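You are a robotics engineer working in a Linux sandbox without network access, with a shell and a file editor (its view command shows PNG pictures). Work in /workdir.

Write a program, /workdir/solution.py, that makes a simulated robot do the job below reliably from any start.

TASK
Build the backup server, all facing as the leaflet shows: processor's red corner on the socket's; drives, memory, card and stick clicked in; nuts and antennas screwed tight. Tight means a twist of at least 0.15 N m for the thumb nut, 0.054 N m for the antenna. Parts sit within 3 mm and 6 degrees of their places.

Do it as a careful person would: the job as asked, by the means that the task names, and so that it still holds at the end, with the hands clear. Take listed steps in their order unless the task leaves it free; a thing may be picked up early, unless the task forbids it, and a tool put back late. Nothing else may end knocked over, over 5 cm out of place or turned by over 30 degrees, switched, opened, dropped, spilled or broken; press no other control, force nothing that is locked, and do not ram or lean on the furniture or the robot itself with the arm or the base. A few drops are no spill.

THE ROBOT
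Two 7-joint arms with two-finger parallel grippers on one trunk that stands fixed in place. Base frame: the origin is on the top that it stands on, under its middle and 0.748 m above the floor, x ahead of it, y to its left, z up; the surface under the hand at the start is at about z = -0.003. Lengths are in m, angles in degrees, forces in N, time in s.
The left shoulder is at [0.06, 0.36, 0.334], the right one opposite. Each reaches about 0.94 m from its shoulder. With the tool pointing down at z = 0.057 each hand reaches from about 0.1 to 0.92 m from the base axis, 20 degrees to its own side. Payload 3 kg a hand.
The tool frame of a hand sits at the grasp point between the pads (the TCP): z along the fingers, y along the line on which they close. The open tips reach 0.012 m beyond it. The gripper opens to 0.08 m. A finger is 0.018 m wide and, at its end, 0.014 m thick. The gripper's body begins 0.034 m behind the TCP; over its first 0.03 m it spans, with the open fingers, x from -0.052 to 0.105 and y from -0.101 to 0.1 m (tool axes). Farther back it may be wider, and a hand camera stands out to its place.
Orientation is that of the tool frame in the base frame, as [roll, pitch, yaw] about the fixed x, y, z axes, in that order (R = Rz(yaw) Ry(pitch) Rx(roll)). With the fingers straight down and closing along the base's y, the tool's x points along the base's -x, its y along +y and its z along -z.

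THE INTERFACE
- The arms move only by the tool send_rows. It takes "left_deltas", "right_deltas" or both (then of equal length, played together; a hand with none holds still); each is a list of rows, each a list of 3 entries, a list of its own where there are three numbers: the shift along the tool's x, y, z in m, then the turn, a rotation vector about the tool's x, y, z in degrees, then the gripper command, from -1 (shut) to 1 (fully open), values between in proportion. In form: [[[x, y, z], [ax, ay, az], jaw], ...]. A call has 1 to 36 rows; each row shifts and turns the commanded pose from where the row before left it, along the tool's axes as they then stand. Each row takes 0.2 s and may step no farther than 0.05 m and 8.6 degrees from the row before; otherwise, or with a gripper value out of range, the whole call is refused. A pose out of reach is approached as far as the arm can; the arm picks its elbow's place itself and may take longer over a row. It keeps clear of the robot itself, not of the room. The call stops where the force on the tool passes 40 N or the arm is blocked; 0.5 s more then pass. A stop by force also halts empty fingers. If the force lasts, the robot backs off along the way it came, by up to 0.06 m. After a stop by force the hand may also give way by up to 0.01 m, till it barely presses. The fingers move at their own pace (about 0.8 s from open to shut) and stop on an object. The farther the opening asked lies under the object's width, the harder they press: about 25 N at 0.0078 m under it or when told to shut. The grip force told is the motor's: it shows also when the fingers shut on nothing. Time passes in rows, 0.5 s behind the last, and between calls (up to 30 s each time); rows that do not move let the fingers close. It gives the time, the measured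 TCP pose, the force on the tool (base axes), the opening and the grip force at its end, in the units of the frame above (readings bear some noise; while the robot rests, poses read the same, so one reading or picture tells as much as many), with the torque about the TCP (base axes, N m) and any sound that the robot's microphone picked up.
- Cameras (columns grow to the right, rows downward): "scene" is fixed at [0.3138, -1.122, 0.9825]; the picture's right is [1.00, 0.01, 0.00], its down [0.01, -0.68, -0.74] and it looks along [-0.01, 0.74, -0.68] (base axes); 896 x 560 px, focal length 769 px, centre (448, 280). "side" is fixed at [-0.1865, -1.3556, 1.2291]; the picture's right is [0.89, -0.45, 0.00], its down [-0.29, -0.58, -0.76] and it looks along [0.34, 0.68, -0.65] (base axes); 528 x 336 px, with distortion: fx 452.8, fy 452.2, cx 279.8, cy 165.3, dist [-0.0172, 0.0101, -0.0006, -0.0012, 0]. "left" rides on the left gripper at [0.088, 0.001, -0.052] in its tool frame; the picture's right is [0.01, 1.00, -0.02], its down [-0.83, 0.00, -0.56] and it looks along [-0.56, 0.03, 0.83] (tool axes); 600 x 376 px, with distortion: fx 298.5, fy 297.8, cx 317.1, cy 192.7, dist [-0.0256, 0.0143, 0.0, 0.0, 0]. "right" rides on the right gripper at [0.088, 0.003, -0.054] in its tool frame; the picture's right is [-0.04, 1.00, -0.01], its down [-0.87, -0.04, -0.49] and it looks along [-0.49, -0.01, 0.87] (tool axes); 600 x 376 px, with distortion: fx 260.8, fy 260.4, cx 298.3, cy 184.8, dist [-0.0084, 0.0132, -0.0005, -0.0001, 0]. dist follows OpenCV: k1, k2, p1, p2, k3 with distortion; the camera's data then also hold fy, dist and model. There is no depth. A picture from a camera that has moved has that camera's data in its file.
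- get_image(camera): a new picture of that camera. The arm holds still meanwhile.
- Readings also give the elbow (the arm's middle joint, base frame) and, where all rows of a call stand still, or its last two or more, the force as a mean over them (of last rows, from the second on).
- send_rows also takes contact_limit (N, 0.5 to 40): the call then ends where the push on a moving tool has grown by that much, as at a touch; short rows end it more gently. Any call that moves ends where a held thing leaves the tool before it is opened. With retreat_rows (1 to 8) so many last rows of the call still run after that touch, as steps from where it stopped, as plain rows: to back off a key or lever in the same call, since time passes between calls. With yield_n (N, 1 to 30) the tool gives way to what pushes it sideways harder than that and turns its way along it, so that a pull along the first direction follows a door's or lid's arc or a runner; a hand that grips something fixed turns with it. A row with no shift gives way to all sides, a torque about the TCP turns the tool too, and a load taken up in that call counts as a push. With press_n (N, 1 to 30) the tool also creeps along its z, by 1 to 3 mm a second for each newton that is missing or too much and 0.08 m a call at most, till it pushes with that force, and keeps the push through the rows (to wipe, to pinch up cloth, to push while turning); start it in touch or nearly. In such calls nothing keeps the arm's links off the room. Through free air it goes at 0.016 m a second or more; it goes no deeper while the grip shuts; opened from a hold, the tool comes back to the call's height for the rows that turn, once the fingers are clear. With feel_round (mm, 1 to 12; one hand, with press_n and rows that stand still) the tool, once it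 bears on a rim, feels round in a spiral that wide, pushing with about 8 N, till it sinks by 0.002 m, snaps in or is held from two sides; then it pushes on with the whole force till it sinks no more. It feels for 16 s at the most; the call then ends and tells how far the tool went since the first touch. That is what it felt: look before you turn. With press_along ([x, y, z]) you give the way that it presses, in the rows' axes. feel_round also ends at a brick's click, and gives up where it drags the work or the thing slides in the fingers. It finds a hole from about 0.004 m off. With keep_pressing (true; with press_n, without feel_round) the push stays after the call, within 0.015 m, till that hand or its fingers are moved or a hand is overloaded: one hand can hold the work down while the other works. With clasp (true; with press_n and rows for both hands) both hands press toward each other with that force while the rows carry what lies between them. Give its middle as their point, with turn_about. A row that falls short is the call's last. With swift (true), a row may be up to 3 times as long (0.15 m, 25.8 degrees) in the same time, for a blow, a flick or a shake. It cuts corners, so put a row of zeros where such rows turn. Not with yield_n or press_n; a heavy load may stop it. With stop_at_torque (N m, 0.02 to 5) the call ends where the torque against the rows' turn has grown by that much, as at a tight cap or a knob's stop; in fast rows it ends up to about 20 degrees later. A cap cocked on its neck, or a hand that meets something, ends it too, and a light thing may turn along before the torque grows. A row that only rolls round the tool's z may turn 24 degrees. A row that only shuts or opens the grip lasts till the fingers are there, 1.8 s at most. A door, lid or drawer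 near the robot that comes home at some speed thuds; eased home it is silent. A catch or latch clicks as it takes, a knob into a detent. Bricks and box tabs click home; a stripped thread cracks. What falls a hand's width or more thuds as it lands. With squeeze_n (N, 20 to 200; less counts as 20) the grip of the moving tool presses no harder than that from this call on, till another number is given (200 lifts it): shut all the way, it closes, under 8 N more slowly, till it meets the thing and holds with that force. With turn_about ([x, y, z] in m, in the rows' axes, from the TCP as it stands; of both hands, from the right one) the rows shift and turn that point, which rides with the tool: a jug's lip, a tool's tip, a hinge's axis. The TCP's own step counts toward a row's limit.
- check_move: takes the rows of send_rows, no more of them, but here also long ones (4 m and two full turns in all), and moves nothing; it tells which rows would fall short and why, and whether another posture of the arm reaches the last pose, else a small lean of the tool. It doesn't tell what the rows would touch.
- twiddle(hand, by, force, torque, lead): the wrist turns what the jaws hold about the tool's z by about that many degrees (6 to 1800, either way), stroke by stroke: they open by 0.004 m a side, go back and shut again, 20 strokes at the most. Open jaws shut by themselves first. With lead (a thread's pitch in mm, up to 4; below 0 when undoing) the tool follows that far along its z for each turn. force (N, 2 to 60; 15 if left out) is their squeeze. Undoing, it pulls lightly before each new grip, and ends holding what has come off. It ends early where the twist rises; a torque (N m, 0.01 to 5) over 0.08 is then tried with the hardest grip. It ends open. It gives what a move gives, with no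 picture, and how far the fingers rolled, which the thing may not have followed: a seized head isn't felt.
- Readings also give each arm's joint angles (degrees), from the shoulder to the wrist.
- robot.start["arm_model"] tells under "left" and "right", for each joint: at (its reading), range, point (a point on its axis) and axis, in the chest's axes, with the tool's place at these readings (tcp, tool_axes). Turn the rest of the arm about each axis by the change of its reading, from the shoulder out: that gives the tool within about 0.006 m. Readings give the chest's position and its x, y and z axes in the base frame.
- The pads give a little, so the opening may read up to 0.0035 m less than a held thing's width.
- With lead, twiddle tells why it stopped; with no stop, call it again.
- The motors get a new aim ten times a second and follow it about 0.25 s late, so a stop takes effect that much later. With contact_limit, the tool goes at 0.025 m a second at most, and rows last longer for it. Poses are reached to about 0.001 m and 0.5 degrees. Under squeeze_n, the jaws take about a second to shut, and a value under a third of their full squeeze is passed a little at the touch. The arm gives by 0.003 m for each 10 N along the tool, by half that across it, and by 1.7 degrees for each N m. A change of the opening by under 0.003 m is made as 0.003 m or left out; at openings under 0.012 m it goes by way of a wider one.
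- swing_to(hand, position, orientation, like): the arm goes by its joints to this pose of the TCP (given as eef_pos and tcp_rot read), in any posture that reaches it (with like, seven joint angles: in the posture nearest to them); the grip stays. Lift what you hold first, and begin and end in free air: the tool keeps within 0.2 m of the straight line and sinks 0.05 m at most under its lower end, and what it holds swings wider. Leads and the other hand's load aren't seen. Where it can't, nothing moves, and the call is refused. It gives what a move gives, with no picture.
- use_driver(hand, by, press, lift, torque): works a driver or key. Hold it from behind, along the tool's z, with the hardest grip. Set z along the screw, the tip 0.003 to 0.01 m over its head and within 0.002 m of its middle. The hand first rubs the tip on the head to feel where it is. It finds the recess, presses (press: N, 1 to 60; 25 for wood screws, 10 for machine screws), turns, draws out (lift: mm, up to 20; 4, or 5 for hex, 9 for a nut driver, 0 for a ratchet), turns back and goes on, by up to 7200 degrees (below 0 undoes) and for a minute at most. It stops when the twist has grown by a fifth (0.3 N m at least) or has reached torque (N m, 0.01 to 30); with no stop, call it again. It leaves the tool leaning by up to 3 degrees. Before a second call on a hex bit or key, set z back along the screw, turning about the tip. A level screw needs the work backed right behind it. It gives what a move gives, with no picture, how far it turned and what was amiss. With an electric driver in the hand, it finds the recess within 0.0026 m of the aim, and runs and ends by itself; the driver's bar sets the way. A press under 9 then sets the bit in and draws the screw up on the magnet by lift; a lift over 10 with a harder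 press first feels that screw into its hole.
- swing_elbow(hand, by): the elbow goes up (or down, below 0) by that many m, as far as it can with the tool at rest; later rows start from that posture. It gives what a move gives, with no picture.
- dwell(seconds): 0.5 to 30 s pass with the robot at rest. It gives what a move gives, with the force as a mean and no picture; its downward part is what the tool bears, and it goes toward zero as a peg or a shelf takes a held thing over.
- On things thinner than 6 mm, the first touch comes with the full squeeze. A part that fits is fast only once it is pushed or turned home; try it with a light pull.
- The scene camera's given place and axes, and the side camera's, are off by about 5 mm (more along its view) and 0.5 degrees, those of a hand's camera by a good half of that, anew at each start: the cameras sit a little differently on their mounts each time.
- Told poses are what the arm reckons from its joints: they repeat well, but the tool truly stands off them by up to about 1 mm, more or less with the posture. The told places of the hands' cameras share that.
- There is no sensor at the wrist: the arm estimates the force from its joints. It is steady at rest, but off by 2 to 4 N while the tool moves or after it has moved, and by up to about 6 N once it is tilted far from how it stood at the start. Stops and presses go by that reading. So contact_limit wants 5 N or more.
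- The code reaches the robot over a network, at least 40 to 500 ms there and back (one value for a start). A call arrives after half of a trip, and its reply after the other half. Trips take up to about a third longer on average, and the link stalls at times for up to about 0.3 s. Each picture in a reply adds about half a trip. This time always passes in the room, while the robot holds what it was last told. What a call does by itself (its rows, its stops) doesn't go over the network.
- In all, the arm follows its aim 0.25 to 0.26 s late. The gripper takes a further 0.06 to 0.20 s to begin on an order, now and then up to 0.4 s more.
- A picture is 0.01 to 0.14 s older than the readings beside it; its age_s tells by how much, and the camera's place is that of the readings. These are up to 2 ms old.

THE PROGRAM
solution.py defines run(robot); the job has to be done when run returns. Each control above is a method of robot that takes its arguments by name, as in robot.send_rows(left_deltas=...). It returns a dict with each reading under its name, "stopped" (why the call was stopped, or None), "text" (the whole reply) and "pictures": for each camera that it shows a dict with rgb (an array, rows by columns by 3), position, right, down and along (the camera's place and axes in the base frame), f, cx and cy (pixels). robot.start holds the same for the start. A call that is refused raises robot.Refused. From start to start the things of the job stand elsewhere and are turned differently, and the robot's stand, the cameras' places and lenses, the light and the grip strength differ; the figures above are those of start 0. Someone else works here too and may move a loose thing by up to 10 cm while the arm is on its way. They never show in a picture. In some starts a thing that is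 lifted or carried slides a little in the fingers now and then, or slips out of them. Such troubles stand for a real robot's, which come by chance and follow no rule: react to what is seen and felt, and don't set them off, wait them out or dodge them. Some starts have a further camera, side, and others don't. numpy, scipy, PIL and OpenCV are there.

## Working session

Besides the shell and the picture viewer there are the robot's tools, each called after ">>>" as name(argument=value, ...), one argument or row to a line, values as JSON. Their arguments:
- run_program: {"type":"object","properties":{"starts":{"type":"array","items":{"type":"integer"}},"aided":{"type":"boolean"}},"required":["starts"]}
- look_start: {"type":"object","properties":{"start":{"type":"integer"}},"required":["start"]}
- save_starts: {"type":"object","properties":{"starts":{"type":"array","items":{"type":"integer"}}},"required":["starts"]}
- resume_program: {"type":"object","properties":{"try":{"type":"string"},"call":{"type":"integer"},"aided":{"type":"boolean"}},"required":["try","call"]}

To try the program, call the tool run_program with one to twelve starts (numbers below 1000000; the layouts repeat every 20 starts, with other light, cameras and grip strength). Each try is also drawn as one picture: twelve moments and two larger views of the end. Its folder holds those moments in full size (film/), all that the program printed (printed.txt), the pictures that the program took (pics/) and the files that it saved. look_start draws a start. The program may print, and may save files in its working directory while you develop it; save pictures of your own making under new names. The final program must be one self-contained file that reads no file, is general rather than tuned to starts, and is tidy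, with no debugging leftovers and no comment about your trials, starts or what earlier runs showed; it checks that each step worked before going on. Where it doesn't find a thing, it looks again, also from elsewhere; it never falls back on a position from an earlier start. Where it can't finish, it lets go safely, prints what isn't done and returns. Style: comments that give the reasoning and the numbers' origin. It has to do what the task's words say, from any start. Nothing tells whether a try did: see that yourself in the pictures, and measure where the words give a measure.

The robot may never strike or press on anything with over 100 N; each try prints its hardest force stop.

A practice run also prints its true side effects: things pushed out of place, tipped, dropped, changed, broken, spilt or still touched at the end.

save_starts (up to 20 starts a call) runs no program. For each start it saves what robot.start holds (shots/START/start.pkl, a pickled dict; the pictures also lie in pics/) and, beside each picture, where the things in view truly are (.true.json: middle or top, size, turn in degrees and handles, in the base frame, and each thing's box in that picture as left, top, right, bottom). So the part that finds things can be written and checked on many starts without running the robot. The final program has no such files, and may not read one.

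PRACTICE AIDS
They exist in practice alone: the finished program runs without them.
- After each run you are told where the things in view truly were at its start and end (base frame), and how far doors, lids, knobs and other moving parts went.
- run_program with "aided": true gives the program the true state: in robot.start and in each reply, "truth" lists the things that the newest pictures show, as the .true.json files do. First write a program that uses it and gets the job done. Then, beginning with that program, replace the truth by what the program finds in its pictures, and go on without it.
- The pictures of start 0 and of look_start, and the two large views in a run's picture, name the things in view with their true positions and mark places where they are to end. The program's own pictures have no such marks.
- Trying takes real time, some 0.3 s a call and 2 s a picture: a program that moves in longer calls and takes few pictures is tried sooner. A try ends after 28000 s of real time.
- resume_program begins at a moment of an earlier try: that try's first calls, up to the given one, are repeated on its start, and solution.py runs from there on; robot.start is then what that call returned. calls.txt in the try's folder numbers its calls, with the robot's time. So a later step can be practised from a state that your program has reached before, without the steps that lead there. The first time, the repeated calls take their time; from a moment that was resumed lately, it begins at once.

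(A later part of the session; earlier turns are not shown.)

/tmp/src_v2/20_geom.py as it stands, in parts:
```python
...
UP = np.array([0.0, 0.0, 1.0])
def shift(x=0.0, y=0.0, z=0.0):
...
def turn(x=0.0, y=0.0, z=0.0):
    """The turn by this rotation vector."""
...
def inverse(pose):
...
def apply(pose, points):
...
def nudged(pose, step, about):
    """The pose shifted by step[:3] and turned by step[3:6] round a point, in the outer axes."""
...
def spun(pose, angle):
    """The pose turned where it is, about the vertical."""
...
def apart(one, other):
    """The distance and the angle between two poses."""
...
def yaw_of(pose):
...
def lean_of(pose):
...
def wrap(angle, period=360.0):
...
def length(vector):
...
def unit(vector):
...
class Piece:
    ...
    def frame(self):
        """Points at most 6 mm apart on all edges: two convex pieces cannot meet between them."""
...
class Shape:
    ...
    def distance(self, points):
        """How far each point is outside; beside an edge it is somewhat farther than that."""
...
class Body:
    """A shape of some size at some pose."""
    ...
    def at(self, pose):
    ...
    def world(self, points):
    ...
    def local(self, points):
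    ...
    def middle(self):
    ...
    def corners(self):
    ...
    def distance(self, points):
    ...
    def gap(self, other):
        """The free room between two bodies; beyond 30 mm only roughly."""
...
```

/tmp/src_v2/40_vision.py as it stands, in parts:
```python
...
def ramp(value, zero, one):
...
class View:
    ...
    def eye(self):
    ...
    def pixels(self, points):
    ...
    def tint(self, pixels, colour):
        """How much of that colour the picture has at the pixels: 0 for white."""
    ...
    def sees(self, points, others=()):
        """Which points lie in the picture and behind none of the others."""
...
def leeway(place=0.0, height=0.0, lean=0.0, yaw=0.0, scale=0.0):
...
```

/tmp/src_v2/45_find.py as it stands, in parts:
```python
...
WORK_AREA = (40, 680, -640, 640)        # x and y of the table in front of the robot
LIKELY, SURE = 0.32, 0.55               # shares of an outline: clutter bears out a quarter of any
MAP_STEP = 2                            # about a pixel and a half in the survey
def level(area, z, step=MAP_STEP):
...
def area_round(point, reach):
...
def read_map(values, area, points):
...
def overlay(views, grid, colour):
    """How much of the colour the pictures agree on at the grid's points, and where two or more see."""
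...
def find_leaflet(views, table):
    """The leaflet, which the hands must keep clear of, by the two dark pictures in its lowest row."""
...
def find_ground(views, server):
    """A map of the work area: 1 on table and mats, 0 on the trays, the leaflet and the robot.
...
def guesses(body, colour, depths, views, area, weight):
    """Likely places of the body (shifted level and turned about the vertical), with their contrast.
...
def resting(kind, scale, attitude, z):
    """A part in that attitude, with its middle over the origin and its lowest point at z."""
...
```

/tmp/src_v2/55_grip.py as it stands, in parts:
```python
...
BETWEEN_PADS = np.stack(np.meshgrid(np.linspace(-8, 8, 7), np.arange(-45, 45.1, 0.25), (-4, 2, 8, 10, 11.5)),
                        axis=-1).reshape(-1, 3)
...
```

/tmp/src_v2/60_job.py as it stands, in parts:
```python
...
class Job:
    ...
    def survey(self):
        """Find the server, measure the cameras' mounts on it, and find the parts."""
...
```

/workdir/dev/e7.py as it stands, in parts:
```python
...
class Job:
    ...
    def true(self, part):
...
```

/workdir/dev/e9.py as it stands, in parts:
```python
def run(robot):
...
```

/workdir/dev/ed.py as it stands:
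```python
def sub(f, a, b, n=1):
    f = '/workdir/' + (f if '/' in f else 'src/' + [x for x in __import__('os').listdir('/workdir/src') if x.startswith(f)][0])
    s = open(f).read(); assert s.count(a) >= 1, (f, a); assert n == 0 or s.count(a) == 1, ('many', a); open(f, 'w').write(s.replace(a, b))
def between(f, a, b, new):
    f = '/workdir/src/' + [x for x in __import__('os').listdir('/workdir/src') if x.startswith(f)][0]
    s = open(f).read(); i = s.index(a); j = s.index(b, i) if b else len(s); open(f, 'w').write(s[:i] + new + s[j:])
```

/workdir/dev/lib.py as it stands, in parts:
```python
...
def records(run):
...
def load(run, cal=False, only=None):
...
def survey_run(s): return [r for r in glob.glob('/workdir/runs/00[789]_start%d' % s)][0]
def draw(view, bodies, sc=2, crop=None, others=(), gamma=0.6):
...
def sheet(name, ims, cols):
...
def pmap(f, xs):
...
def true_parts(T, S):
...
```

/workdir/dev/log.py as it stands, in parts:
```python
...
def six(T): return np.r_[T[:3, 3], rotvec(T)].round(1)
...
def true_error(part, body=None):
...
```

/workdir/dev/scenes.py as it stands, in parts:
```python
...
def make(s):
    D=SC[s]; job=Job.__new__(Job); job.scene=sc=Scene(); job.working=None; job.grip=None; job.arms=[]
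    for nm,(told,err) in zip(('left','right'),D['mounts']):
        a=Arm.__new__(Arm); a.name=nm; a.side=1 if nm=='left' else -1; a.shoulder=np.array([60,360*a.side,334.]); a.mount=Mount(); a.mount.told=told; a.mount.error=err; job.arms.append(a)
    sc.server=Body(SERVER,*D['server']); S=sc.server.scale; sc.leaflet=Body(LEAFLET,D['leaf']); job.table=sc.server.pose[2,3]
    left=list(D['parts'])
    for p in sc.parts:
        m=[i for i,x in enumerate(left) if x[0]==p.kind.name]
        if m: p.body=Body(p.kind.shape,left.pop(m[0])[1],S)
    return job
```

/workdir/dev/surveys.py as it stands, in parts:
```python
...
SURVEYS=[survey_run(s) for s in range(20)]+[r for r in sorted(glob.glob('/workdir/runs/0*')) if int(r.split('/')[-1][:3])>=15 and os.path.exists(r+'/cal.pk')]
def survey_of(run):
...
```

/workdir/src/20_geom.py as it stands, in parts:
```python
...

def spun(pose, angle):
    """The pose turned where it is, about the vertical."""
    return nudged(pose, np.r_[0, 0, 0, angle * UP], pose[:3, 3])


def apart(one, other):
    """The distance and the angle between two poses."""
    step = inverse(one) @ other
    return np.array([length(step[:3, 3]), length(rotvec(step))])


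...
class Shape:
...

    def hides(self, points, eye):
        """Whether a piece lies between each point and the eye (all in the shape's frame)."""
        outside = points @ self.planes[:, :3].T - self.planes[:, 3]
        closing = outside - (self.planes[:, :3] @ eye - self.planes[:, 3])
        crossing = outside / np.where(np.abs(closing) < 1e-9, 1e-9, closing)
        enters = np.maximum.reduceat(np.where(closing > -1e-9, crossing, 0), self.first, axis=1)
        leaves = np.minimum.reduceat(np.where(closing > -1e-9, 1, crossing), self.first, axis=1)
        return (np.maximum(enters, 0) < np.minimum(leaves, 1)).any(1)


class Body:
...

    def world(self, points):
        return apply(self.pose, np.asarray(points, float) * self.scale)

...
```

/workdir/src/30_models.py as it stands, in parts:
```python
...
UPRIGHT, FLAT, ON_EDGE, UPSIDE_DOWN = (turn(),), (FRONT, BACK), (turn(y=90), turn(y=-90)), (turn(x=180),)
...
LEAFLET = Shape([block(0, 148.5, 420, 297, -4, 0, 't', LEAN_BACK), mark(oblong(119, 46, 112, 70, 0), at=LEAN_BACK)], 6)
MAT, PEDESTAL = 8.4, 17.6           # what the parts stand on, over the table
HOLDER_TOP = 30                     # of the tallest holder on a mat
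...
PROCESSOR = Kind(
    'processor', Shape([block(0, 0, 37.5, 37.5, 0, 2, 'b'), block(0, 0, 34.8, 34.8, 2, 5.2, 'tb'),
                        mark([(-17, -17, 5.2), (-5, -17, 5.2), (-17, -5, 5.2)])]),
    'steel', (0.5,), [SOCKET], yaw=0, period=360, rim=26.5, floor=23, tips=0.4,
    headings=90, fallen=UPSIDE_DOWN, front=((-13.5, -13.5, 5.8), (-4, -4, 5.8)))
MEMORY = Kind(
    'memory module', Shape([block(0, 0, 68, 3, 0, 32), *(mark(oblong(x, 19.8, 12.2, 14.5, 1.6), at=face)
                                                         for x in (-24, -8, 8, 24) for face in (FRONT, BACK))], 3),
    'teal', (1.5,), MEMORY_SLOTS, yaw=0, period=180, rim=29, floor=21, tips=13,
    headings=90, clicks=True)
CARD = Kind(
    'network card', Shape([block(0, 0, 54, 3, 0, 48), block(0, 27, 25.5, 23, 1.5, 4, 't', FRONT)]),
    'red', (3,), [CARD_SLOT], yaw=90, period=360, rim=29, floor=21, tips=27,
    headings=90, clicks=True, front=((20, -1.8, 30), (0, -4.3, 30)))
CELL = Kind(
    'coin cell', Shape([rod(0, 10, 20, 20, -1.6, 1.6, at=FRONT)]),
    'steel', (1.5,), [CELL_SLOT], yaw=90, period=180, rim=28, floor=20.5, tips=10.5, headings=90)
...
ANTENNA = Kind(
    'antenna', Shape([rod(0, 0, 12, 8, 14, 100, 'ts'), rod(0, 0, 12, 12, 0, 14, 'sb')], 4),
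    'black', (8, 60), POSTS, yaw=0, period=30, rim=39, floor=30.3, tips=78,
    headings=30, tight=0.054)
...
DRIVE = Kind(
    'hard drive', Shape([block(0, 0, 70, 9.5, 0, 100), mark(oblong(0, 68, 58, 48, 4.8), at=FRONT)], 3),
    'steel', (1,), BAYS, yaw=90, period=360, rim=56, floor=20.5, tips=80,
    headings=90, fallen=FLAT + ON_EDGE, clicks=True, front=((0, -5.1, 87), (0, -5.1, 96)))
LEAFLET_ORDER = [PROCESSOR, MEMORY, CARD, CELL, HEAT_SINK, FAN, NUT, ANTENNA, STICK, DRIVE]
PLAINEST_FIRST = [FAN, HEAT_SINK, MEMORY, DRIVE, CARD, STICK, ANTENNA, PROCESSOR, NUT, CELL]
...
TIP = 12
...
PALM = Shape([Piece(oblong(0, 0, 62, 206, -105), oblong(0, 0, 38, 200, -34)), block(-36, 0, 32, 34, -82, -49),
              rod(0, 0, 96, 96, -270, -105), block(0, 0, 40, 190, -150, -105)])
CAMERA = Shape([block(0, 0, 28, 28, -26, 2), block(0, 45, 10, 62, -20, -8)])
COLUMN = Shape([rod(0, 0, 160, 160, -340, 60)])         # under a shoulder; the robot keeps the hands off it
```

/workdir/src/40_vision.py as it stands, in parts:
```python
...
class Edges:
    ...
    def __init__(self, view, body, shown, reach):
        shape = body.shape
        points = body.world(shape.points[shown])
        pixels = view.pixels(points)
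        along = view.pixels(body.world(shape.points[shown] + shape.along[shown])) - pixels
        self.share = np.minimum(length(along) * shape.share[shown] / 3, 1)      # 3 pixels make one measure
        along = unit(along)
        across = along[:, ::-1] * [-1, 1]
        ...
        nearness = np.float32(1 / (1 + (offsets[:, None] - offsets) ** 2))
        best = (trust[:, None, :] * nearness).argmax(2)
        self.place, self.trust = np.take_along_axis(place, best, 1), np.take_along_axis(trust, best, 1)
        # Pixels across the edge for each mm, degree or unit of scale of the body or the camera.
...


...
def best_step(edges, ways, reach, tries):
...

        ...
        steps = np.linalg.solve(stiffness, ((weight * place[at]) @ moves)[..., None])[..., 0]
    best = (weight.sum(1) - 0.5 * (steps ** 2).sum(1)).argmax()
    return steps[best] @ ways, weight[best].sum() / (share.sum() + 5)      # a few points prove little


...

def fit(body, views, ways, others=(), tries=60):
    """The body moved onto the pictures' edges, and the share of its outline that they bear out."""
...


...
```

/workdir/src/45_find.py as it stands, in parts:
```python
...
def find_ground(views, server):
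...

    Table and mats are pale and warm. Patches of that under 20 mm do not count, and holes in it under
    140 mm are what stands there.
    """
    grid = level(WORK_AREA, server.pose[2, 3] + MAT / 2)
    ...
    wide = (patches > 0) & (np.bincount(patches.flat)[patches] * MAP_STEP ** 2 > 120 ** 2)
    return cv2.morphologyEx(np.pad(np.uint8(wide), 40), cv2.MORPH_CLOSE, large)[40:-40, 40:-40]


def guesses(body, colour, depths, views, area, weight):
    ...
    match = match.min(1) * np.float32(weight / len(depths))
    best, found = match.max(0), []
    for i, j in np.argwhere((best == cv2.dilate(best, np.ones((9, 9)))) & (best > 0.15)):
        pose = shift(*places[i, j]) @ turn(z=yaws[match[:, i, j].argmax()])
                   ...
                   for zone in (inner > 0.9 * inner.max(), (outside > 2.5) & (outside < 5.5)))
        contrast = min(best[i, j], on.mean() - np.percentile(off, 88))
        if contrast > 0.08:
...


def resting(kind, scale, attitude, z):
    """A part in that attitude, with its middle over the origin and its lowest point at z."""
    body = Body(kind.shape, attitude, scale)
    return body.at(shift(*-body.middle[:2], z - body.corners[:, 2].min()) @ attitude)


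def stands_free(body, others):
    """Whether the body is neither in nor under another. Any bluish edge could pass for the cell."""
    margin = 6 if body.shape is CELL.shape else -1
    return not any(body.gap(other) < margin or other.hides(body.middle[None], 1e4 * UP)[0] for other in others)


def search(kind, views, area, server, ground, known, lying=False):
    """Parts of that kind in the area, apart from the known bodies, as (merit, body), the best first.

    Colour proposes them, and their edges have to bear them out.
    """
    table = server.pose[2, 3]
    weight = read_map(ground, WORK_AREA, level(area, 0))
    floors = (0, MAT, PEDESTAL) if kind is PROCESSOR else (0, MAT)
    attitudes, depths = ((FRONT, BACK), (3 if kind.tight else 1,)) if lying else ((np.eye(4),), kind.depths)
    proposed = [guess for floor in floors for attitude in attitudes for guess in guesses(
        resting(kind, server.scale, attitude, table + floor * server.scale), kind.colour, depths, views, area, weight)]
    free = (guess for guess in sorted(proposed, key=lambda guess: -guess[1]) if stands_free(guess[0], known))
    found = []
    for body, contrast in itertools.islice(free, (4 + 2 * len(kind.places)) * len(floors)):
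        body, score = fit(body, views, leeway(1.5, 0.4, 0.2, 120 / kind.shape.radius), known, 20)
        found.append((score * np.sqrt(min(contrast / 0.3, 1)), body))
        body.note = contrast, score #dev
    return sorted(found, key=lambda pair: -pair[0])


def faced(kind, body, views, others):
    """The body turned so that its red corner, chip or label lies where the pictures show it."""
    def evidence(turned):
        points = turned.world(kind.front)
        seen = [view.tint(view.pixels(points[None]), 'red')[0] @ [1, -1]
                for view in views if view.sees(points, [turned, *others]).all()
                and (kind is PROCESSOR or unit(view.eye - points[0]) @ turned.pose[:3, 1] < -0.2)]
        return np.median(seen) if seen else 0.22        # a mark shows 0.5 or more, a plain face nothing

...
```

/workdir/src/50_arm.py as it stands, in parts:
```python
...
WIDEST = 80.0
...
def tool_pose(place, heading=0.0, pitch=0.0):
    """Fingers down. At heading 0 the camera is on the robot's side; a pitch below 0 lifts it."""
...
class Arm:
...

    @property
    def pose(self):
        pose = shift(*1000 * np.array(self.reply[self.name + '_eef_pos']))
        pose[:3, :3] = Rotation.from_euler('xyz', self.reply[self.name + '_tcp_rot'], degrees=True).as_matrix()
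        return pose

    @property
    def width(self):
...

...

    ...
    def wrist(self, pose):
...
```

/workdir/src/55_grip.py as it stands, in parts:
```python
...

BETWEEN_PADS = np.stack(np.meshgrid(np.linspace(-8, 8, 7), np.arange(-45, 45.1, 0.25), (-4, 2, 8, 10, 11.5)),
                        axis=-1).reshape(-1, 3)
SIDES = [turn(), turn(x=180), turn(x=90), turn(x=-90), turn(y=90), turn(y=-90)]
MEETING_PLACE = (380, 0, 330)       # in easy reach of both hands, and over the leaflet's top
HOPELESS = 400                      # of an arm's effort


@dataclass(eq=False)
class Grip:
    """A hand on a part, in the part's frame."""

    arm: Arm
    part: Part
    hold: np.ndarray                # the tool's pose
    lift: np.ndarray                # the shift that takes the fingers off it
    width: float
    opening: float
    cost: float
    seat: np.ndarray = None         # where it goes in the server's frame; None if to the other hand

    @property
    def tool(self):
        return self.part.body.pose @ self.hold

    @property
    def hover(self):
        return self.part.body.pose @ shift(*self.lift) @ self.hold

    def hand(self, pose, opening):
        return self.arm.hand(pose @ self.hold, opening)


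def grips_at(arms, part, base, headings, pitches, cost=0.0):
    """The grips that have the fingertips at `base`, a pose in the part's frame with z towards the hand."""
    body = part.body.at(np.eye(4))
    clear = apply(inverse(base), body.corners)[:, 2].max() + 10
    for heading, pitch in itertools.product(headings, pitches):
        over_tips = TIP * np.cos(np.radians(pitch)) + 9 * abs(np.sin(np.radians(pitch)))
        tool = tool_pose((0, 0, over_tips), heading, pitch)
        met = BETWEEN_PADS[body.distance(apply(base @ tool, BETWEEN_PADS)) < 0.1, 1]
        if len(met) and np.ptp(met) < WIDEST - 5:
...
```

```bash
cd /workdir && cat > /tmp/e1.py <<'EOF'
exec(open('/workdir/dev/ed.py').read())
sub('30', "headings=90, fallen=UPSIDE_DOWN, front=", "headings=90, fallen=(), front=")
sub('40', '''def fit(body, views, ways, others=(), tries=60):''', '''def leeway_about(frame, body, spread):
    """The ways in which a body may be off by so many mm along and degrees about the frame's axes."""
    lever, axes = body.pose[:3, 3] - frame[:3, 3], frame[:3, :3].T
    shifts = [np.r_[axis, 0, 0, 0, 0] for axis in axes]
    turns = [np.r_[np.cross(np.radians(axis), lever), axis, 0] for axis in axes]
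    return np.array(shifts + turns) * np.array(spread)[:, None]


def best(fits):
    return max(fits, key=lambda pair: pair[1], default=(None, 0.0))


def fit(body, views, ways, others=(), tries=60):''')
sub('40', '''    best = (weight.sum(1) - 0.5 * (steps ** 2).sum(1)).argmax()
    return steps[best] @ ways, weight[best].sum() / (share.sum() + 5)      # a few points prove little''',
'''    chosen = (weight.sum(1) - 0.5 * (steps ** 2).sum(1)).argmax()
    return steps[chosen] @ ways, weight[chosen].sum() / (share.sum() + 5)      # a few points prove little''')
sub('40', '''        best = (trust[:, None, :] * nearness).argmax(2)
        self.place, self.trust = np.take_along_axis(place, best, 1), np.take_along_axis(trust, best, 1)''',
'''        nearest = (trust[:, None, :] * nearness).argmax(2)
        self.place, self.trust = np.take_along_axis(place, nearest, 1), np.take_along_axis(trust, nearest, 1)''')
sub('45', '''    140 mm are what stands there.
''', '''    140 mm are what stands there. It fades out at its border, where a tray's rim could pass for a part.
''')
sub('45', '''    return cv2.morphologyEx(np.pad(np.uint8(wide), 40), cv2.MORPH_CLOSE, large)[40:-40, 40:-40]
''', '''    ground = cv2.morphologyEx(np.pad(np.uint8(wide), 40), cv2.MORPH_CLOSE, large)
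    return ramp(cv2.distanceTransform(ground, cv2.DIST_L2, 3)[40:-40, 40:-40] * MAP_STEP, 5, 30)
''')
sub('45', '''    best, found = match.max(0), []
    for i, j in np.argwhere((best == cv2.dilate(best, np.ones((9, 9)))) & (best > 0.15)):''', '''    peaks, found = match.max(0), []
    for i, j in np.argwhere((peaks == cv2.dilate(peaks, np.ones((9, 9)))) & (peaks > 0.15)):''')
sub('45', "contrast = min(best[i, j], on.mean()", "contrast = min(peaks[i, j], on.mean()")
between('45', 'def resting(', None, '''def resting(kind, scale, attitude, z):
    """A part in that attitude, lengthwise along x, with its middle over the origin and its lowest point at z."""
    long, wide, _ = np.ptp(apply(attitude, kind.shape.corners), axis=0)
    body = Body(kind.shape, turn(z=90 * (wide > long + 1)) @ attitude, scale)
    return body.at(shift(*-body.middle[:2], z - body.bottom) @ body.pose)


def stands_free(body, others, margin=-1):
    """Whether the body is neither in nor under another."""
    return not any(body.gap(other) < margin or other.hides(body.middle[None], 1e4 * UP)[0] for other in others)


def front_shown(kind, body, views, others):
    """How plainly the red corner, chip or label is where the body has it: 0.5 or more if so, else about 0."""
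    points = body.world(kind.front)
    seen = [view.tint(view.pixels(points[None]), 'red')[0] @ [1, -1]
            for view in views if view.sees(points, [body, *others]).all()
            and (kind is PROCESSOR or unit(view.eye - points[0]) @ body.pose[:3, 1] < -0.2)]
    return np.median(seen) if seen else 0.22


def faced(kind, body, views, others):
    """The body turned so that it faces as the pictures show it."""
    if not kind.front:
        return body
    turned = [body.at(body.pose @ turn(z=angle)) for angle in range(0, 360, 90 if kind is PROCESSOR else 180)]
    faced.note = [round(float(front_shown(kind, one, views, others)), 2) for one in turned] #dev
    return max(turned, key=lambda one: front_shown(kind, one, views, others))


class Part:
    def __init__(self, kind):
        self.kind = kind
        self.body = None            # None while it is not found
        self.last_seen = None       # its place when it was lost
        self.seat = None            # its pose on the server, once it has entered its seat
        self.home = False
        self.passed_over = 0        # how often no hand got at it
        self.missed = []            # the tool's poses at which a grasp has failed

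    def lose(self):
        self.last_seen, self.body, self.seat = self.body.middle, None, None


class Scene:
    """What is known of the things on the table."""

    def __init__(self, shoulders):
        self.server = self.ground = None
        self.table = -np.inf        # its height
        self.fixed = [Body(COLUMN, shift(*shoulder)) for shoulder in shoulders]
        self.other_hand = []        # while it holds out a part
        self.parts = [Part(kind) for kind in PLAINEST_FIRST for _ in kind.places]
        self.first_views = []
        self.refuted = []           # (kind, place) where a closer look or a grasp found none

    def bodies(self, *but):
        found = [part.body for part in self.parts if part not in but] + [self.server] + self.fixed + self.other_hand
        return [body for body in found if body is not None and body not in but]

    def room(self, bodies, but=None):
        """The least gap to anything. Fingers and parts may go down to the table, the rest stays over the holders."""
        heights = [one.bottom - self.table - (HOLDER_TOP if one.shape in (PALM, CAMERA) else -4) for one in bodies]
        return min(heights + [one.gap(other) for one in bodies for other in self.bodies(but)])

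    def seat(self, kind, place, angle):
        return shift(*np.r_[place, kind.floor] * self.server.scale) @ turn(z=kind.yaw + angle)

    def put_server(self, server):
        self.server = server
        for part in self.parts:
            if part.seat is not None:
                part.body = part.body.at(server.pose @ part.seat)

    def settled(self, body):
        """The body laid level, and on the table, a mat or the pedestal if it is near one of these."""
        axes = body.pose[:3, :3].T
        upmost = max([*axes, *-axes], key=lambda axis: axis[2])
        lean = unit(np.cross(upmost, UP)) * np.degrees(np.arccos(min(upmost[2], 1)))
        body = body.at(nudged(body.pose, np.r_[0, 0, 0, lean], body.middle))
        over = min(body.bottom - self.table - np.array([0, MAT, PEDESTAL]) * body.scale, key=abs)
        return body.at(shift(z=-over * (abs(over) < 5)) @ body.pose)

    def measure(self, body, views, others, aslant, tries=60):
        """A part's fit to the pictures. Even one that may lie aslant is level unless they say otherwise."""
        yaw = 100 / body.shape.radius
        starts, fits = [body], []
        if aslant:
            for lean in (7, 3):     # its top is what showed its colour, so that stays in place
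                top = shift(*body.middle[:2], body.corners[:, 2].max())
                body, score = fit(body, views, leeway_about(top, body, (1.5, 1.5, 3, lean, lean, yaw)), others, 3 * tries)
            starts, fits = starts + [body], [(body, score - 0.08)]
        return best(fits + [fit(self.settled(start), views, leeway(1.3, 0.4, 0, yaw), others, tries) for start in starts])

    def credit(self, kind, body, views, known):
        """0 to 1: what else speaks for a find, beside its outline and its colour."""
        credit = 0.6 ** sum(other is kind and length(place - body.middle) < 10 for other, place in self.refuted)
        if kind is PROCESSOR:
            credit *= 0.6 + 0.4 * ramp(front_shown(kind, body, views, known), 0.1, 0.3)
        return credit

    def novelty(self, kind, body, views):
        """0 to 1: whether its colour has come there since the first survey."""
        spots = (body.middle + 0.6 * (body.world(body.shape.frame) - body.middle))[None]
        now, before = (overlay(some, spots, kind.colour)[0].mean() for some in (views, self.first_views))
        return ramp(now - before, 0.03, 0.2)

    def search(self, kind, views, area, known, attitudes, anywhere=False):
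        """Parts of that kind in the area, apart from the known bodies, as (body, merit).

        Colour proposes them, and their edges have to bear them out. What has fallen may be
        `anywhere`: aslant, and on top of other things.
        """
        scale, ground = self.server.scale, np.maximum(self.ground, 0.9 * anywhere)
        floors = [0, MAT] + [PEDESTAL] * (kind is PROCESSOR or anywhere) + [28, 40, 54] * anywhere
        margin = -6 if anywhere else 6 if kind is CELL else -1      # any bluish edge could pass for the cell
        weight, proposed, found = read_map(ground, WORK_AREA, level(area, 0)), [], []
        for floor, attitude in itertools.product(floors, attitudes):
            depths = kind.depths if lean_of(attitude) < 45 else (3 if kind.tight else 1,)
            body = resting(kind, scale, attitude, self.table + floor * scale)
            proposed += guesses(body, kind.colour, depths, views, area, weight)
        if anywhere:
            proposed = [(body, min(contrast, 0.1 + self.novelty(kind, body, views))) for body, contrast in proposed]
        free = (guess for guess in sorted(proposed, key=lambda guess: -guess[1]) if stands_free(guess[0], known, margin))
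        for body, contrast in itertools.islice(free, (4 + 2 * len(kind.places)) * min(len(floors), 3)):
            body, score = self.measure(faced(kind, body, views, known), views, known, anywhere, 20)
            inside = read_map(ground, WORK_AREA, body.middle[None, None]).item()
            found.append((body, score * np.sqrt(min(contrast / 0.3, 1)) * inside * self.credit(kind, body, views, known)))
            body.note = contrast, score #dev
        return found

    def find_missing(self, views, area, anywhere=False):
        """Look for each part that is not found: standing, then lying, and at last anywhere."""
        for kind in PLAINEST_FIRST:
            stages = [(UPRIGHT, False), (kind.fallen, False)] + [(UPRIGHT + kind.fallen, True)] * anywhere
            found, prior = [], 1.0
            for part in [part for part in self.parts if part.kind is kind and part.body is None]:
                known = self.bodies()
                while stages and best(found)[1] < SURE:
                    more = self.search(kind, views, area, known, *stages.pop(0))
                    found, prior = found + [(body, prior * merit) for body, merit in more], 0.9
                body, merit = best(found)
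                if merit > LIKELY:
                    part.body = faced(kind, body, views, known)
                    found = [pair for pair in found if stands_free(pair[0], [body])]
                log('  found', kind.name, round(merit, 2), len(stages), part.body and (np.array(body.note), six(body.pose), true_error(part)), quiet=merit > .45 and not anywhere) #dev
''')
sub('20', '''    def hides(self, points, eye):
        return self.shape.hides(self.local(points), self.local(eye))
''', '''    @property
    def bottom(self):
        return self.corners[:, 2].min()

    def hides(self, points, eye):
        return self.shape.hides(self.local(points), self.local(eye))
''')
EOF
python3 /tmp/e1.py
cat > dev/t_find.py <<'EOF'
exec(open('/workdir/dev/surveys.py').read())
SH=[np.array([60,360*s,334.]) for s in (1,-1)]
def one(run):
    vs,B,T=survey_of(run); P=true_parts(T,B.scale); t0=time.time()
    sc=Scene(SH); sc.server=B; sc.table=B.pose[2,3]; sc.fixed.append(find_leaflet(vs,sc.table)); sc.ground=find_ground(vs,B); sc.first_views=vs
    allf={}; orig=sc.search
    def srch(kind,views,area,known,att,anywhere=False):
        r=orig(kind,views,area,known,att,anywhere); allf.setdefault(kind,[]).extend((b,m*(1 if att is UPRIGHT else .9)) for b,m in r); return r
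    sc.search=srch
    global log
    log=lambda *a,**k:None
    sc.find_missing(vs,WORK_AREA); out=[]; stat={}
    for k in PLAINEST_FIRST:
        ps=[p for p in sc.parts if p.kind is k]
        for p in ps:
            if p.body is None: out.append('  %s missing'%k.name); continue
            f=p.body; m=max(m for b,m in allf[k] if length(b.middle-f.middle)<3); stat.setdefault(k.name,[]).append(m)
            d=min((length(f.middle-t.middle),abs(wrap(yaw_of(f.pose)-yaw_of(t.pose),k.period))*(not k.tight)) for kk,t in P if kk is k) if any(kk is k for kk,t in P) else (99,0)
            if (d[0]>4 or d[1]>6 or lean_of(f.pose)>1) and not (k is ANTENNA and m>.5 and lean_of(f.pose)<1): out.append('  %s %s m%.2f at %s lean %.0f'%(k.name,np.round(d,1),m,f.middle.round(),lean_of(f.pose)))
        stat.setdefault(k.name+' next',[]).append(max([m for b,m in allf[k] if stands_free(b,[p.body for p in ps if p.body],5)],default=0))
    return run.split('/')[-1]+' %.0fs'%(time.time()-t0)+'\n'.join(out),stat
if __name__=='__main__':
    R=pmap(one,SURVEYS); print('\n'.join(r[0] for r in R if len(r[0])>18)); print(R[0][0])
    for k in PLAINEST_FIRST: print(k.name,*[np.percentile(sum((r[1].get(k.name+x,[]) for r in R),[]),q) for x,q in (('',[0,10,50]),(' next',[50,90,100]))])
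EOF
nproc; time python3 dev/t_find.py
```

```text
2
008_start6 39s  coin cell [ 2.7 16.2] m0.39 at [238. 314.  17.] lean 0
008_start13 26s  antenna missing
009_start17 40s  memory module [4.  0.4] m0.51 at [280. 249.  19.] lean 0
  hard drive [  0.4 179.9] m0.48 at [ 369. -367.   52.] lean 0
009_start19 24s  thumb nut [57.6  0. ] m0.44 at [546. 149.   6.] lean 90
016_start26 45s  coin cell missing
016_start39 47s  thumb nut [57.5  0. ] m0.38 at [546. 149.   3.] lean 0
008_start0 42s
cooling fan [0.56 0.62 0.68] [0.17 0.3  0.32]
heat sink [0.6  0.66 0.72] [0.05 0.14 0.19]
memory module [0.44 0.51 0.58] [0.   0.12 0.16]
hard drive [0.4  0.5  0.57] [0.16 0.27 0.27]
network card [0.39 0.43 0.5 ] [0.   0.16 0.18]
boot stick [0.44 0.47 0.54] [0.19 0.23 0.28]
antenna [0.5  0.58 0.64] [0.16 0.23 0.27]
processor [0.46 0.5  0.59] [0.09 0.18 0.22]
thumb nut [0.38 0.52 0.63] [0.   0.23 0.27]
coin cell [0.39 0.48 0.51] [0.15 0.3  0.35]
real	9m10.915s
user	16m49.479s
sys	0m34.759s
```

```bash
cd /workdir && cat >> dev/surveys.py <<'EOF'
SH=[np.array([60,360*s,334.]) for s in (1,-1)]
def scene_of(run,skip=()):
    vs,B,T=survey_of(run); P=true_parts(T,B.scale)
    sc=Scene(SH); sc.server=B; sc.table=B.pose[2,3]; sc.ground=find_ground(vs,B); sc.first_views=vs; left=list(P)
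    for p in sc.parts:
        m=[i for i,x in enumerate(left) if x[0] is p.kind]
        if m and p.kind not in skip: p.body=left.pop(m[0])[1]
    return sc,vs,P
EOF
cat > /tmp/t.py <<'EOF'
exec(open('/workdir/dev/surveys.py').read())
ims=[]
for run,k in (('008_start13',ANTENNA),('016_start26',CELL)):
    sc,vs,P=scene_of('/workdir/runs/'+run,(k,))
    for kk,b in P:
        if kk is k:
            print(run,b.middle,'ground',read_map(sc.ground,WORK_AREA,b.middle[None,None]),'seen',sum(v.sees(b.middle[None],sc.bodies())[0] for v in vs),'score',sc.measure(b,vs,sc.bodies(),False)[1],'gap',min(b.gap(o) for o in sc.bodies()))
            print([(x.middle.round(),round(m,2),np.array(x.note)) for x,m in sc.search(k,vs,area_round(b.middle,40),sc.bodies(),UPRIGHT)])
            if k is CELL: ims+=[draw(v,[b],4,(200,200),sc.bodies()) for v in vs if v.sees(b.middle[None])[0]]
sheet('a',ims[:10],5)
EOF
python3 /tmp/t.py
```

```text
008_start13 [ 518.  -364.    58.2] ground [[1.]] seen 5 score 0.6690401487580206 gap 46.29903865080839
[(array([ 517., -363.,   57.]), np.float64(0.67), array([0.64, 0.67])), (array([ 517., -363.,   50.]), np.float64(0.62), array([0.37, 0.62]))]
016_start26 [235.   314.    16.27] ground [[1.]] seen 11 score 0.5643567867601051 gap 46.03564517267624
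[(array([235., 317.,  17.]), np.float64(0.27), array([0.26, 0.29]))]
```

View /workdir/v/a.png

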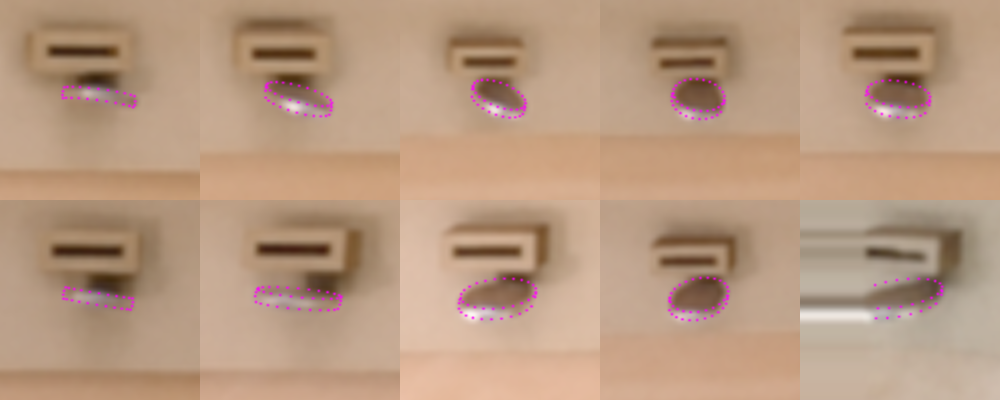

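```bash
cd /workdir && cat > /tmp/e1.py <<'EOF'
exec(open('/workdir/dev/ed.py').read())
between('45','    def measure(','    def credit(','''    def measure(self, body, views, others, doubt, aslant):
        """The fit of a part that is some `doubt` mm off. Even if it may lie aslant, level is likelier."""
        yaw = 75 * doubt / body.shape.radius
        starts, fits = [body], []
        if aslant:
            for lean in (7, 3):     # its top is what showed its colour, so that stays in place
                top = shift(*body.middle[:2], body.corners[:, 2].max())
                body, score = fit(body, views, leeway_about(top, body, (doubt, doubt, 3, lean, lean, yaw)), others, 100)
            starts, fits = starts + [body], [(body, score - 0.08)]
        return best(fits + [fit(self.settled(start), views, leeway(doubt, 0.4, 0, yaw), others) for start in starts])

''')
sub('45',"views, known, anywhere, 20)","views, known, 2.0, anywhere)")
EOF
python3 /tmp/e1.py; python3 /tmp/t.py | tail -1
cat > /tmp/t2.py <<'EOF'
exec(open('/workdir/dev/surveys.py').read())
for s in range(20):
    T=[t for n,k,r in records(survey_run(s)) if isinstance(r,dict) for t in r.get('truth') or [] if 'centre' in t and t.get('tilt',0)>3]
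    S={(t['name'],tuple(np.round(t['centre'],2)),round(t['tilt'])) for t in T if t['name'] in [k.name for k in LEAFLET_ORDER]}
    if S: print(s,S)
T={(t['name'],tuple(np.round(t['centre'],3))) for n,k,r in records(survey_run(13)) if isinstance(r,dict) for t in r.get('truth') or [] if t['name']=='antenna'}
print(T)
EOF
python3 /tmp/t2.py
```

```text
8 {('network card', (np.float64(0.27), np.float64(-0.51), np.float64(0.03)), 5)}
15 {('network card', (np.float64(0.26), np.float64(-0.43), np.float64(0.02)), 4)}
19 {('thumb nut', (np.float64(0.54), np.float64(0.15), np.float64(0.0)), 90)}
{('antenna', (np.float64(0.518), np.float64(-0.364), np.float64(0.058)))}Traceback (most recent call last):
  File "/tmp/t.py", line 7, in <module>
    print(run,b.middle,'ground',read_map(sc.ground,WORK_AREA,b.middle[None,None]),'seen',sum(v.sees(b.middle[None],sc.bodies())[0] for v in vs),'score',sc.measure(b,vs,sc.bodies(),False)[1],'gap',min(b.gap(o) for o in sc.bodies()))
                                                                                                                                                        ~~~~~~~~~~^^^^^^^^^^^^^^^^^^^^^^^^
TypeError: Scene.measure() missing 1 required positional argument: 'aslant'
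```

```bash
cd /workdir && sed -i 's/sc.bodies(),False)/sc.bodies(),1.2,False)/' /tmp/t.py && python3 /tmp/t.py | tail -1; python3 - <<'EOF'
import json,glob
for f in glob.glob('/workdir/shots/13/pics/*.true.json')+glob.glob('/workdir/shots/13/*.true.json'):
    J=json.load(open(f)); J=J if isinstance(J,list) else J.get('things',J)
    print(f,[ (t.get('centre'),t.get('tilt')) for t in J if t['name']=='antenna'])
EOF
grep -i antenna runs/016_start33/log.txt | head -8 | cut -c1-150; grep -i antenna runs/016_start33/printed.txt | head -5 | cut -c1-300; ls runs/016_start33
```

```text
[(array([235., 318.,  17.]), np.float64(0.28), array([0.26, 0.3 ]))]
/workdir/shots/13/pics/000_side.true.json [([0.518, -0.364, 0.058], 0)]
/workdir/shots/13/pics/000_scene.true.json [([0.518, -0.364, 0.058], 0)]
/workdir/shots/13/pics/000_right.true.json [([0.518, -0.364, 0.058], 0)]
/workdir/shots/13/pics/000_left.true.json [([0.518, -0.364, 0.058], 0)]
~97   found antenna 0.6 (array([0.68, 0.6 ]), '[ 0.4 -0.2  9.1] y0 t0')
~97   found antenna 0.58 (array([0.65, 0.58]), '[-10.2  91.3   9.2] y0 t0')
1456 == antenna [ 518. -364.   49.] 2483s
1464   MOVED antenna [ 29.3 -57.2   9. ] y0 t0
1464   MOVED antenna [18.8 34.3  9.1] y0 t0
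~1482   found antenna 0.61 (array([0.59, 0.61]), '[89.6 22.5  2. ] y0 t0')
~1482   found antenna 0.6 (array([0.57, 0.6 ]), '[0.6 0.4 1.5] y0 t0')
1542 == antenna None 2565s
Not done: cooling fan, hard drive, hard drive, hard drive, hard drive, boot stick, antenna, antenna, processor, thumb nut
cal.pk
calls.txt
film
film.png
log.txt
pics
printed.txt
rec.pk
solution.py
```

```bash
cd /workdir && cat > /tmp/t.py <<'EOF'
exec(open('/workdir/dev/surveys.py').read())
def one(run):
    sc,vs,P=scene_of(run,(CELL,)); b=[b for k,b in P if k is CELL][0]; out=[]
    area=area_round(b.middle,20); w=np.ones(level(area,0).shape[:2])
    for depths in ((1.5,),(3,),(1.5,5)):
        G=guesses(resting(CELL,b.scale,UPRIGHT[0],b.bottom),'steel',depths,vs,area,w)
        g,c=best(G)
        if g is None: out.append([0]*5); continue
        e=six(inverse(b.pose)@g.pose); m,s=sc.measure(g,vs,sc.bodies(),2,False)
        out.append([e[0],e[1],wrap(e[5],180),c,s])
    return np.r_[np.ravel(out),sc.measure(b,vs,sc.bodies(),1,False)[1]]
R=np.array(pmap(one,SURVEYS)); print(R[np.argsort(R[:,4]-R[:,-1])[:6]]); print(np.percentile(abs(R),[0,50,100],axis=0))
EOF
python3 /tmp/t.py
```

```text
[[  1.5    2.4   72.7    0.26   0.3   -0.5    1.9   -9.9    0.22   0.57   0.     0.     0.     0.     0.     0.56]
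 [ -2.4    1.5  -42.9    0.22   0.3   -2.4    1.5  -26.4    0.17   0.42   0.     0.     0.     0.     0.     0.5 ]
 [  0.     0.     0.3    0.25   0.53   0.     0.     0.3    0.24   0.53   0.     0.     0.3    0.16   0.53   0.54]
 [  2.    -0.4  -10.1    0.5    0.44   2.    -0.4  -10.1    0.48   0.44   2.    -0.4  -10.1    0.4    0.44   0.44]
 [ -2.    -0.1   -5.1    0.52   0.53   0.     0.    -5.1    0.43   0.53   0.     0.    -5.1    0.26   0.53   0.53]
 [  0.     0.    -4.7    0.48   0.54   0.     0.    -4.7    0.41   0.54   0.     0.    -4.7    0.35   0.54   0.54]]
[[ 0.    0.    0.1   0.22  0.3   0.    0.    0.1   0.14  0.42  0.    0.    0.    0.    0.    0.44]
 [ 0.    0.    5.2   0.4   0.53  0.    0.    5.1   0.37  0.53  0.    0.    5.    0.27  0.52  0.53]
 [ 2.4   2.4  72.7   0.53  0.65  2.4   2.   26.4   0.5   0.64  2.    2.   17.5   0.48  0.64  0.65]]
```

```bash
cd /workdir && cat > /tmp/e1.py <<'EOF'
exec(open('/workdir/dev/ed.py').read())
sub('45','''            body, score = self.measure(faced(kind, body, views, known), views, known, 2.0, anywhere)
''','''            yaws = (0, 45, 90, 135) if kind is CELL else (0,)       # a mere glint may be all of its colour
            body, score = best(self.measure(faced(kind, body.spun(yaw), views, known), views, known, 2.0, anywhere)
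                               for yaw in yaws)
''')
between('20','def spun(','def apart(','')
sub('20','''    def world(self, points):''','''    def spun(self, angle, axis=UP):
        """The body turned round its middle."""
        return self.at(nudged(self.pose, np.r_[0, 0, 0, angle * axis], self.middle))

    def world(self, points):''')
sub('45','''        lean = unit(np.cross(upmost, UP)) * np.degrees(np.arccos(min(upmost[2], 1)))
        body = body.at(nudged(body.pose, np.r_[0, 0, 0, lean], body.middle))
''','''        body = body.spun(np.degrees(np.arccos(min(upmost[2], 1))), unit(np.cross(upmost, UP)))
''')

# ---- grips
between('55','BETWEEN_PADS =',None,'''BETWEEN_PADS = np.stack(np.meshgrid(np.linspace(-8, 8, 7), np.arange(-45, 45.1, 0.25), (-4, 2, 8, 10, 11.5)),
                        axis=-1).reshape(-1, 3)
SIDES = [turn(), turn(x=180), turn(x=90), turn(x=-90), turn(y=90), turn(y=-90)]
MEETING_PLACE = (380, 0, 330)       # in easy reach of both hands, and over the leaflet's top
HOPELESS = 400                      # of an arm's effort
SCREWING_REACH = 365                # nearer to its shoulder the arm runs into a joint's end while it screws


@dataclass(eq=False)
class Grip:
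    """A hand on a part, in the part's frame."""

    arm: Arm
    part: Part
    hold: np.ndarray                # the tool's pose
    lift: np.ndarray                # the shift that takes the fingers off it
    width: float
    opening: float
    cost: float
    seat: np.ndarray = None         # where it goes in the server's frame; None if to the other hand
    screws: bool = False            # whether the wrist can screw it home there

    @property
    def tool(self):
        return self.part.body.pose @ self.hold

    @property
    def hover(self):
        return self.part.body.pose @ shift(*self.lift) @ self.hold

    def hand(self, pose, opening):
        return self.arm.hand(pose @ self.hold, opening)


def grips_at(arms, part, base, headings, pitches, cost=0.0):
    """The grips that have the fingertips at `base`, a pose in the part's frame with z towards the hand."""
    body = part.body.at(np.eye(4))
    clear = apply(inverse(base), body.corners)[:, 2].max() + 10
    for heading, pitch in itertools.product(headings, pitches):
        over_tips = TIP * np.cos(np.radians(pitch)) + 9 * abs(np.sin(np.radians(pitch)))
        tool = tool_pose((0, 0, over_tips), heading, pitch)
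        met = BETWEEN_PADS[body.distance(apply(base @ tool, BETWEEN_PADS)) < 0.1, 1]
        if len(met) and np.ptp(met) < WIDEST - 5:
            tool, width = tool @ shift(y=(met.min() + met.max()) / 2), np.ptp(met)
            # Taken by its ends, a plate is centred where its slot leaves least play; the cell's rim is round.
            poor = part.kind.clicks and width < 12 or part.kind is CELL and width > 12
            for arm in arms:
                yield Grip(arm, part, base @ tool, clear * base[:3, 2], width, min(width + 12, WIDEST),
                           cost + 1.2 * abs(pitch) + 25 * poor)


def grips_from_top(arms, part, seats, server, higher=(0,)):
    """The grips with which a part can go into one of the seats. A plate may be taken off its middle."""
    kind, seated = part.kind, part.seat is not None
    for more, along in itertools.product(higher, (0, -8, 8, -16, 16) if kind in (MEMORY, CARD, DRIVE) else (0,)):
        headings = (0, 180) if along else range(0, 360, kind.headings)
        pitches = [0] if kind.tight and seated else range(-60, 61, 15 if kind.tight else 10)
        base = shift(along, 0, kind.tips * server.scale + more)
        for grip, seat in itertools.product(grips_at(arms, part, base, headings, pitches, 5 * more + 4 * abs(along)), seats):
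            tool = server.pose @ seat @ grip.hold
            reach = length(grip.arm.wrist(tool))
            screws = bool(kind.tight) and lean_of(tool) > 179 and (seated or reach > SCREWING_REACH)
            extra = 0.8 * max(SCREWING_REACH + 60 - reach, 0) if screws else 90 * bool(kind.tight)
            yield replace(grip, seat=seat, screws=screws, cost=grip.cost + grip.arm.effort(tool) + extra)


def grips_from_above(arms, part):
    """The grips that pick a part up however it lies, some off its middle to leave the other hand room."""
    body = part.body
    for side, across in itertools.product(SIDES, (0, 90)):
        if (body.pose @ side)[2, 2] > 0.6:
            frame = shift(*body.shape.middle * body.scale) @ side @ turn(z=across)
            long, _, high = np.ptp(apply(inverse(frame), body.shape.corners), axis=0)
            depth = min(high * body.scale - 0.3, 20) - high * body.scale / 2
            for along in np.arange(-30, 31, 7.5):               # at 7.5 a pad still covers a round part's middle
                if abs(along) < 0.48 * long:
                    yield from grips_at(arms, part, frame @ shift(along, 0, -depth), (0, 180), range(-45, 46, 15),
                                        0.5 * abs(along))


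def with_room(grips, scene):
    """Those grips for which the hand has room where the part is, the easiest first."""
    def cost_of(grip):
        missed = sum((apart(grip.tool, tool) < (10, 25)).all() for tool in grip.part.missed)
        return grip.cost + grip.arm.effort(grip.tool) + 20 * missed

    cramped, rooms = [], {}
    for cost, grip in sorted(((cost_of(grip), grip) for grip in grips), key=lambda pair: pair[0]):
        if cost > HOPELESS:
            break
        for grip.opening in (grip.opening, min(grip.width + 6, WIDEST)):
            key = grip.arm, grip.hold.tobytes(), grip.opening
            if key not in rooms:
                rooms[key] = scene.room(grip.hand(grip.part.body.pose, grip.opening), grip.part)
            grip.note = round(cost), round(rooms[key], 1) #dev
            if rooms[key] >= (3 if grip.part.seat is None else 1):      # the server is known more exactly
                yield grip
                break
        else:
            cramped += [grip] * int(rooms[key] > 0)
    yield from cramped


def fits_at_seat(grip, scene):
    return scene.room(grip.hand(scene.server.pose @ grip.seat, grip.width + 5), grip.part) > 0


def meetings(giver, takers):
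    """Each (taker, the part's pose between the hands) that keeps the hands apart, the easiest first."""
    def pose_for(taker, swivel):
        one, other = giver.hold[:3, 2], taker.hold[:3, 2]
        across = unit(other - one + 1e-3) * giver.arm.side      # each hand comes from its own side,
        ahead = unit(np.cross(across, -one - other + 0.05 * (giver.hold[:3, 0] + taker.hold[:3, 0] + 0.1)))
        pose = shift(*-giver.hold[:3, 3])                       # and both alike from above
        pose[:3] = np.array([ahead, across, np.cross(ahead, across)]) @ pose[:3]
        return shift(*MEETING_PLACE) @ turn(z=swivel) @ pose

    found = []
    for taker in takers:
        giving, taking = giver.hand(np.eye(4), giver.width + 3), taker.hand(np.eye(4), taker.width + 3)
        if giving[0].gap(taking[0]) > 4:
            gap = min(one.gap(other) for one in giving for other in taking)
            for pose in [pose_for(taker, swivel) for swivel in (0, 30, -30) if gap > 1.5]:
                effort = giver.arm.effort(pose @ giver.hold) + taker.arm.effort(pose @ taker.hold)
                found.append((taker.cost + effort - 4 * min(gap, 6), taker, pose))
    return [option[1:] for option in sorted(found, key=lambda option: option[0])]
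''')
EOF
python3 /tmp/e1.py
python3 - <<'EOF'
s=open('/workdir/dev/scenes.py').read()
s=s.replace("job.scene=sc=Scene();","job.scene=sc=Scene([np.array([60,360*q,334.]) for q in (1,-1)]);").replace("sc.leaflet=Body(LEAFLET,D['leaf']); job.table=sc.server.pose[2,3]","sc.fixed.append(Body(LEAFLET,D['leaf'])); sc.table=sc.server.pose[2,3]")
open('/workdir/dev/scenes.py','w').write(s)
EOF
cat > /tmp/t.py <<'EOF'
exec(open('/workdir/dev/scenes.py').read())
# room at the seat for the plain grips, with everything earlier in the order installed
job=make(7); sc=job.scene; print(sc.server.scale)
for kind in LEAFLET_ORDER:
    for place,part in zip(kind.places,[p for p in sc.parts if p.kind is kind]):
        seats=[sc.seat(kind,place,0)]; t=time.time()
        G=[g for g in grips_from_top(job.arms[:1],part,seats,sc.server)]; t=time.time()-t
        print(kind.name,len(G),'%.1fs'%t,[(round(g.width),round(float(sc.room(g.hand(sc.server.pose@g.seat,g.width+5),part)),1)) for g in G if lean_of(g.hold)>179 and abs(g.hold[0,3])<1][:6])
        part.seat=seats[0]; sc.put_server(sc.server)
EOF
python3 /tmp/t.py
```

```text
1.0433251479246395
processor 52 0.1s [(39, 0.4), (39, -13.1), (39, 0.4), (39, -13.1)]
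memory module 156 0.1s [(3, 5.2), (71, 5.2), (3, 5.2), (71, 5.2)]
memory module 156 0.1s [(3, 5.2), (71, 5.2), (3, 5.2), (71, 5.2)]
network card 156 0.3s [(6, 13.7), (56, 14.4), (6, 13.7), (56, 14.4)]
coin cell 52 0.1s [(4, -5.1), (21, 3.1), (4, -5.1), (21, 3.1)]
heat sink 26 0.2s [(50, 9.3), (50, 9.3)]
cooling fan 26 0.0s [(52, 3.5), (52, 3.5)]
thumb nut 108 0.1s [(24, 5.2), (24, 5.2), (24, 5.2), (24, 5.2), (24, 5.2), (24, 5.2)]
thumb nut 108 0.1s [(24, 5.2), (24, 5.2), (24, 5.2), (24, 5.2), (24, 5.2), (24, 5.2)]
antenna 108 0.1s [(10, 32.4), (10, 35.2), (10, 32.7), (10, 35.0), (10, 34.8), (10, 34.5)]Traceback (most recent call last):
  File "/tmp/t.py", line 7, in <module>
    G=[g for g in grips_from_top(job.arms[:1],part,seats,sc.server)]; t=time.time()-t
                  ~~~~~~~~~~~~~~^^^^^^^^^^^^^^^^^^^^^^^^^^^^^^^^^^^
  File "/workdir/src/55_grip.py", line 65, in grips_from_top
    for grip, seat in itertools.product(grips_at(arms, part, base, headings, pitches, 5 * more + 4 * abs(along)), seats):
                      ~~~~~~~~~~~~~~~~~^^^^^^^^^^^^^^^^^^^^^^^^^^^^^^^^^^^^^^^^^^^^^^^^^^^^^^^^^^^^^^^^^^^^^^^^^^^^^^^^^
  File "/workdir/src/55_grip.py", line 43, in grips_at
    body = part.body.at(np.eye(4))
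           ^^^^^^^^^^^^
AttributeError: 'NoneType' object has no attribute 'at'
```

```bash
cd /workdir && grep -h "twiddle" runs/01[4-6]*/log.txt | sed 's/.*\] *[0-9.]* //' | sed 's/ *[0-9.-]*$//' | sort | uniq -c; python3 - <<'EOF'
exec(open('/workdir/dev/lib.py').read())
import collections
C=collections.Counter()
for r in glob.glob('/workdir/runs/01[456]*'):
    if r.endswith('016_start33'): continue
    seq=[]
    for n,k,rep in records(r):
        if n=='twiddle' and isinstance(rep,dict): C[str(rep['stopped'])[:230]]+=1; seq.append(rep.get('fingers rolled'))
    print(r[-11:],seq)
for k,v in C.most_common(6): print(v,k)
EOF
```

```text
     37 
      2 the arm has no room for the strokes
      2 the grip shut on nothing
     81 the twist at the wrist rose to the torqu
014_start21 []
016_start26 [1080.0, 900.0, 363.0, 173.0, 267.0, 94.0, 337.0, 44.0, 183.0, 620.0, 172.0, 94.0, 538.0, 268.0, 178.0, 93.0, 627.0, 538.0, 500.0, 177.0, 178.0, 135.0, 134.0, 267.0, 195.0, 134.0, 261.0, 172.0, 2.0, 1070.0, 900.0, 455.0, 568.0, 308.0, 195.0, 219.0, 356.0, 175.0, 155.0, 395.0, 157.0, 175.0, 164.0, 391.0, 343.0, 220.0, 175.0, 219.0, 2.0, 961.0, 64.0, 2.0, 966.0, 13.0]
016_start31 []
014_start33 []
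015_start21 [1080.0, 910.0, 144.0, 1030.0, 209.0, 1030.0, 209.0]
016_start39 [1040.0, 135.0, 371.0, 302.0, 709.0, 392.0, 377.0, 340.0, 377.0, 740.0, 582.0, 718.0, 75.0, 890.0, 721.0, 49.0, 539.0, 840.0, 725.0, 405.0, 124.0, 161.0, 900.0, 411.0, 677.0, 818.0, 34.0, 299.0, 526.0, 780.0, 900.0, 76.0, 65.0, 340.0, 588.0, 195.0, 539.0, 231.0, 364.0, 991.0, 183.0, 721.0, 335.0, 662.0, 494.0, 814.0, 145.0]
014_start24 []
015_start33 [2.0, 1.0]
015_start24 []
79 the twist at the wrist rose to the torque asked for
28 None
2 the grip shut on nothing
1 the arm has no room for the strokes
```

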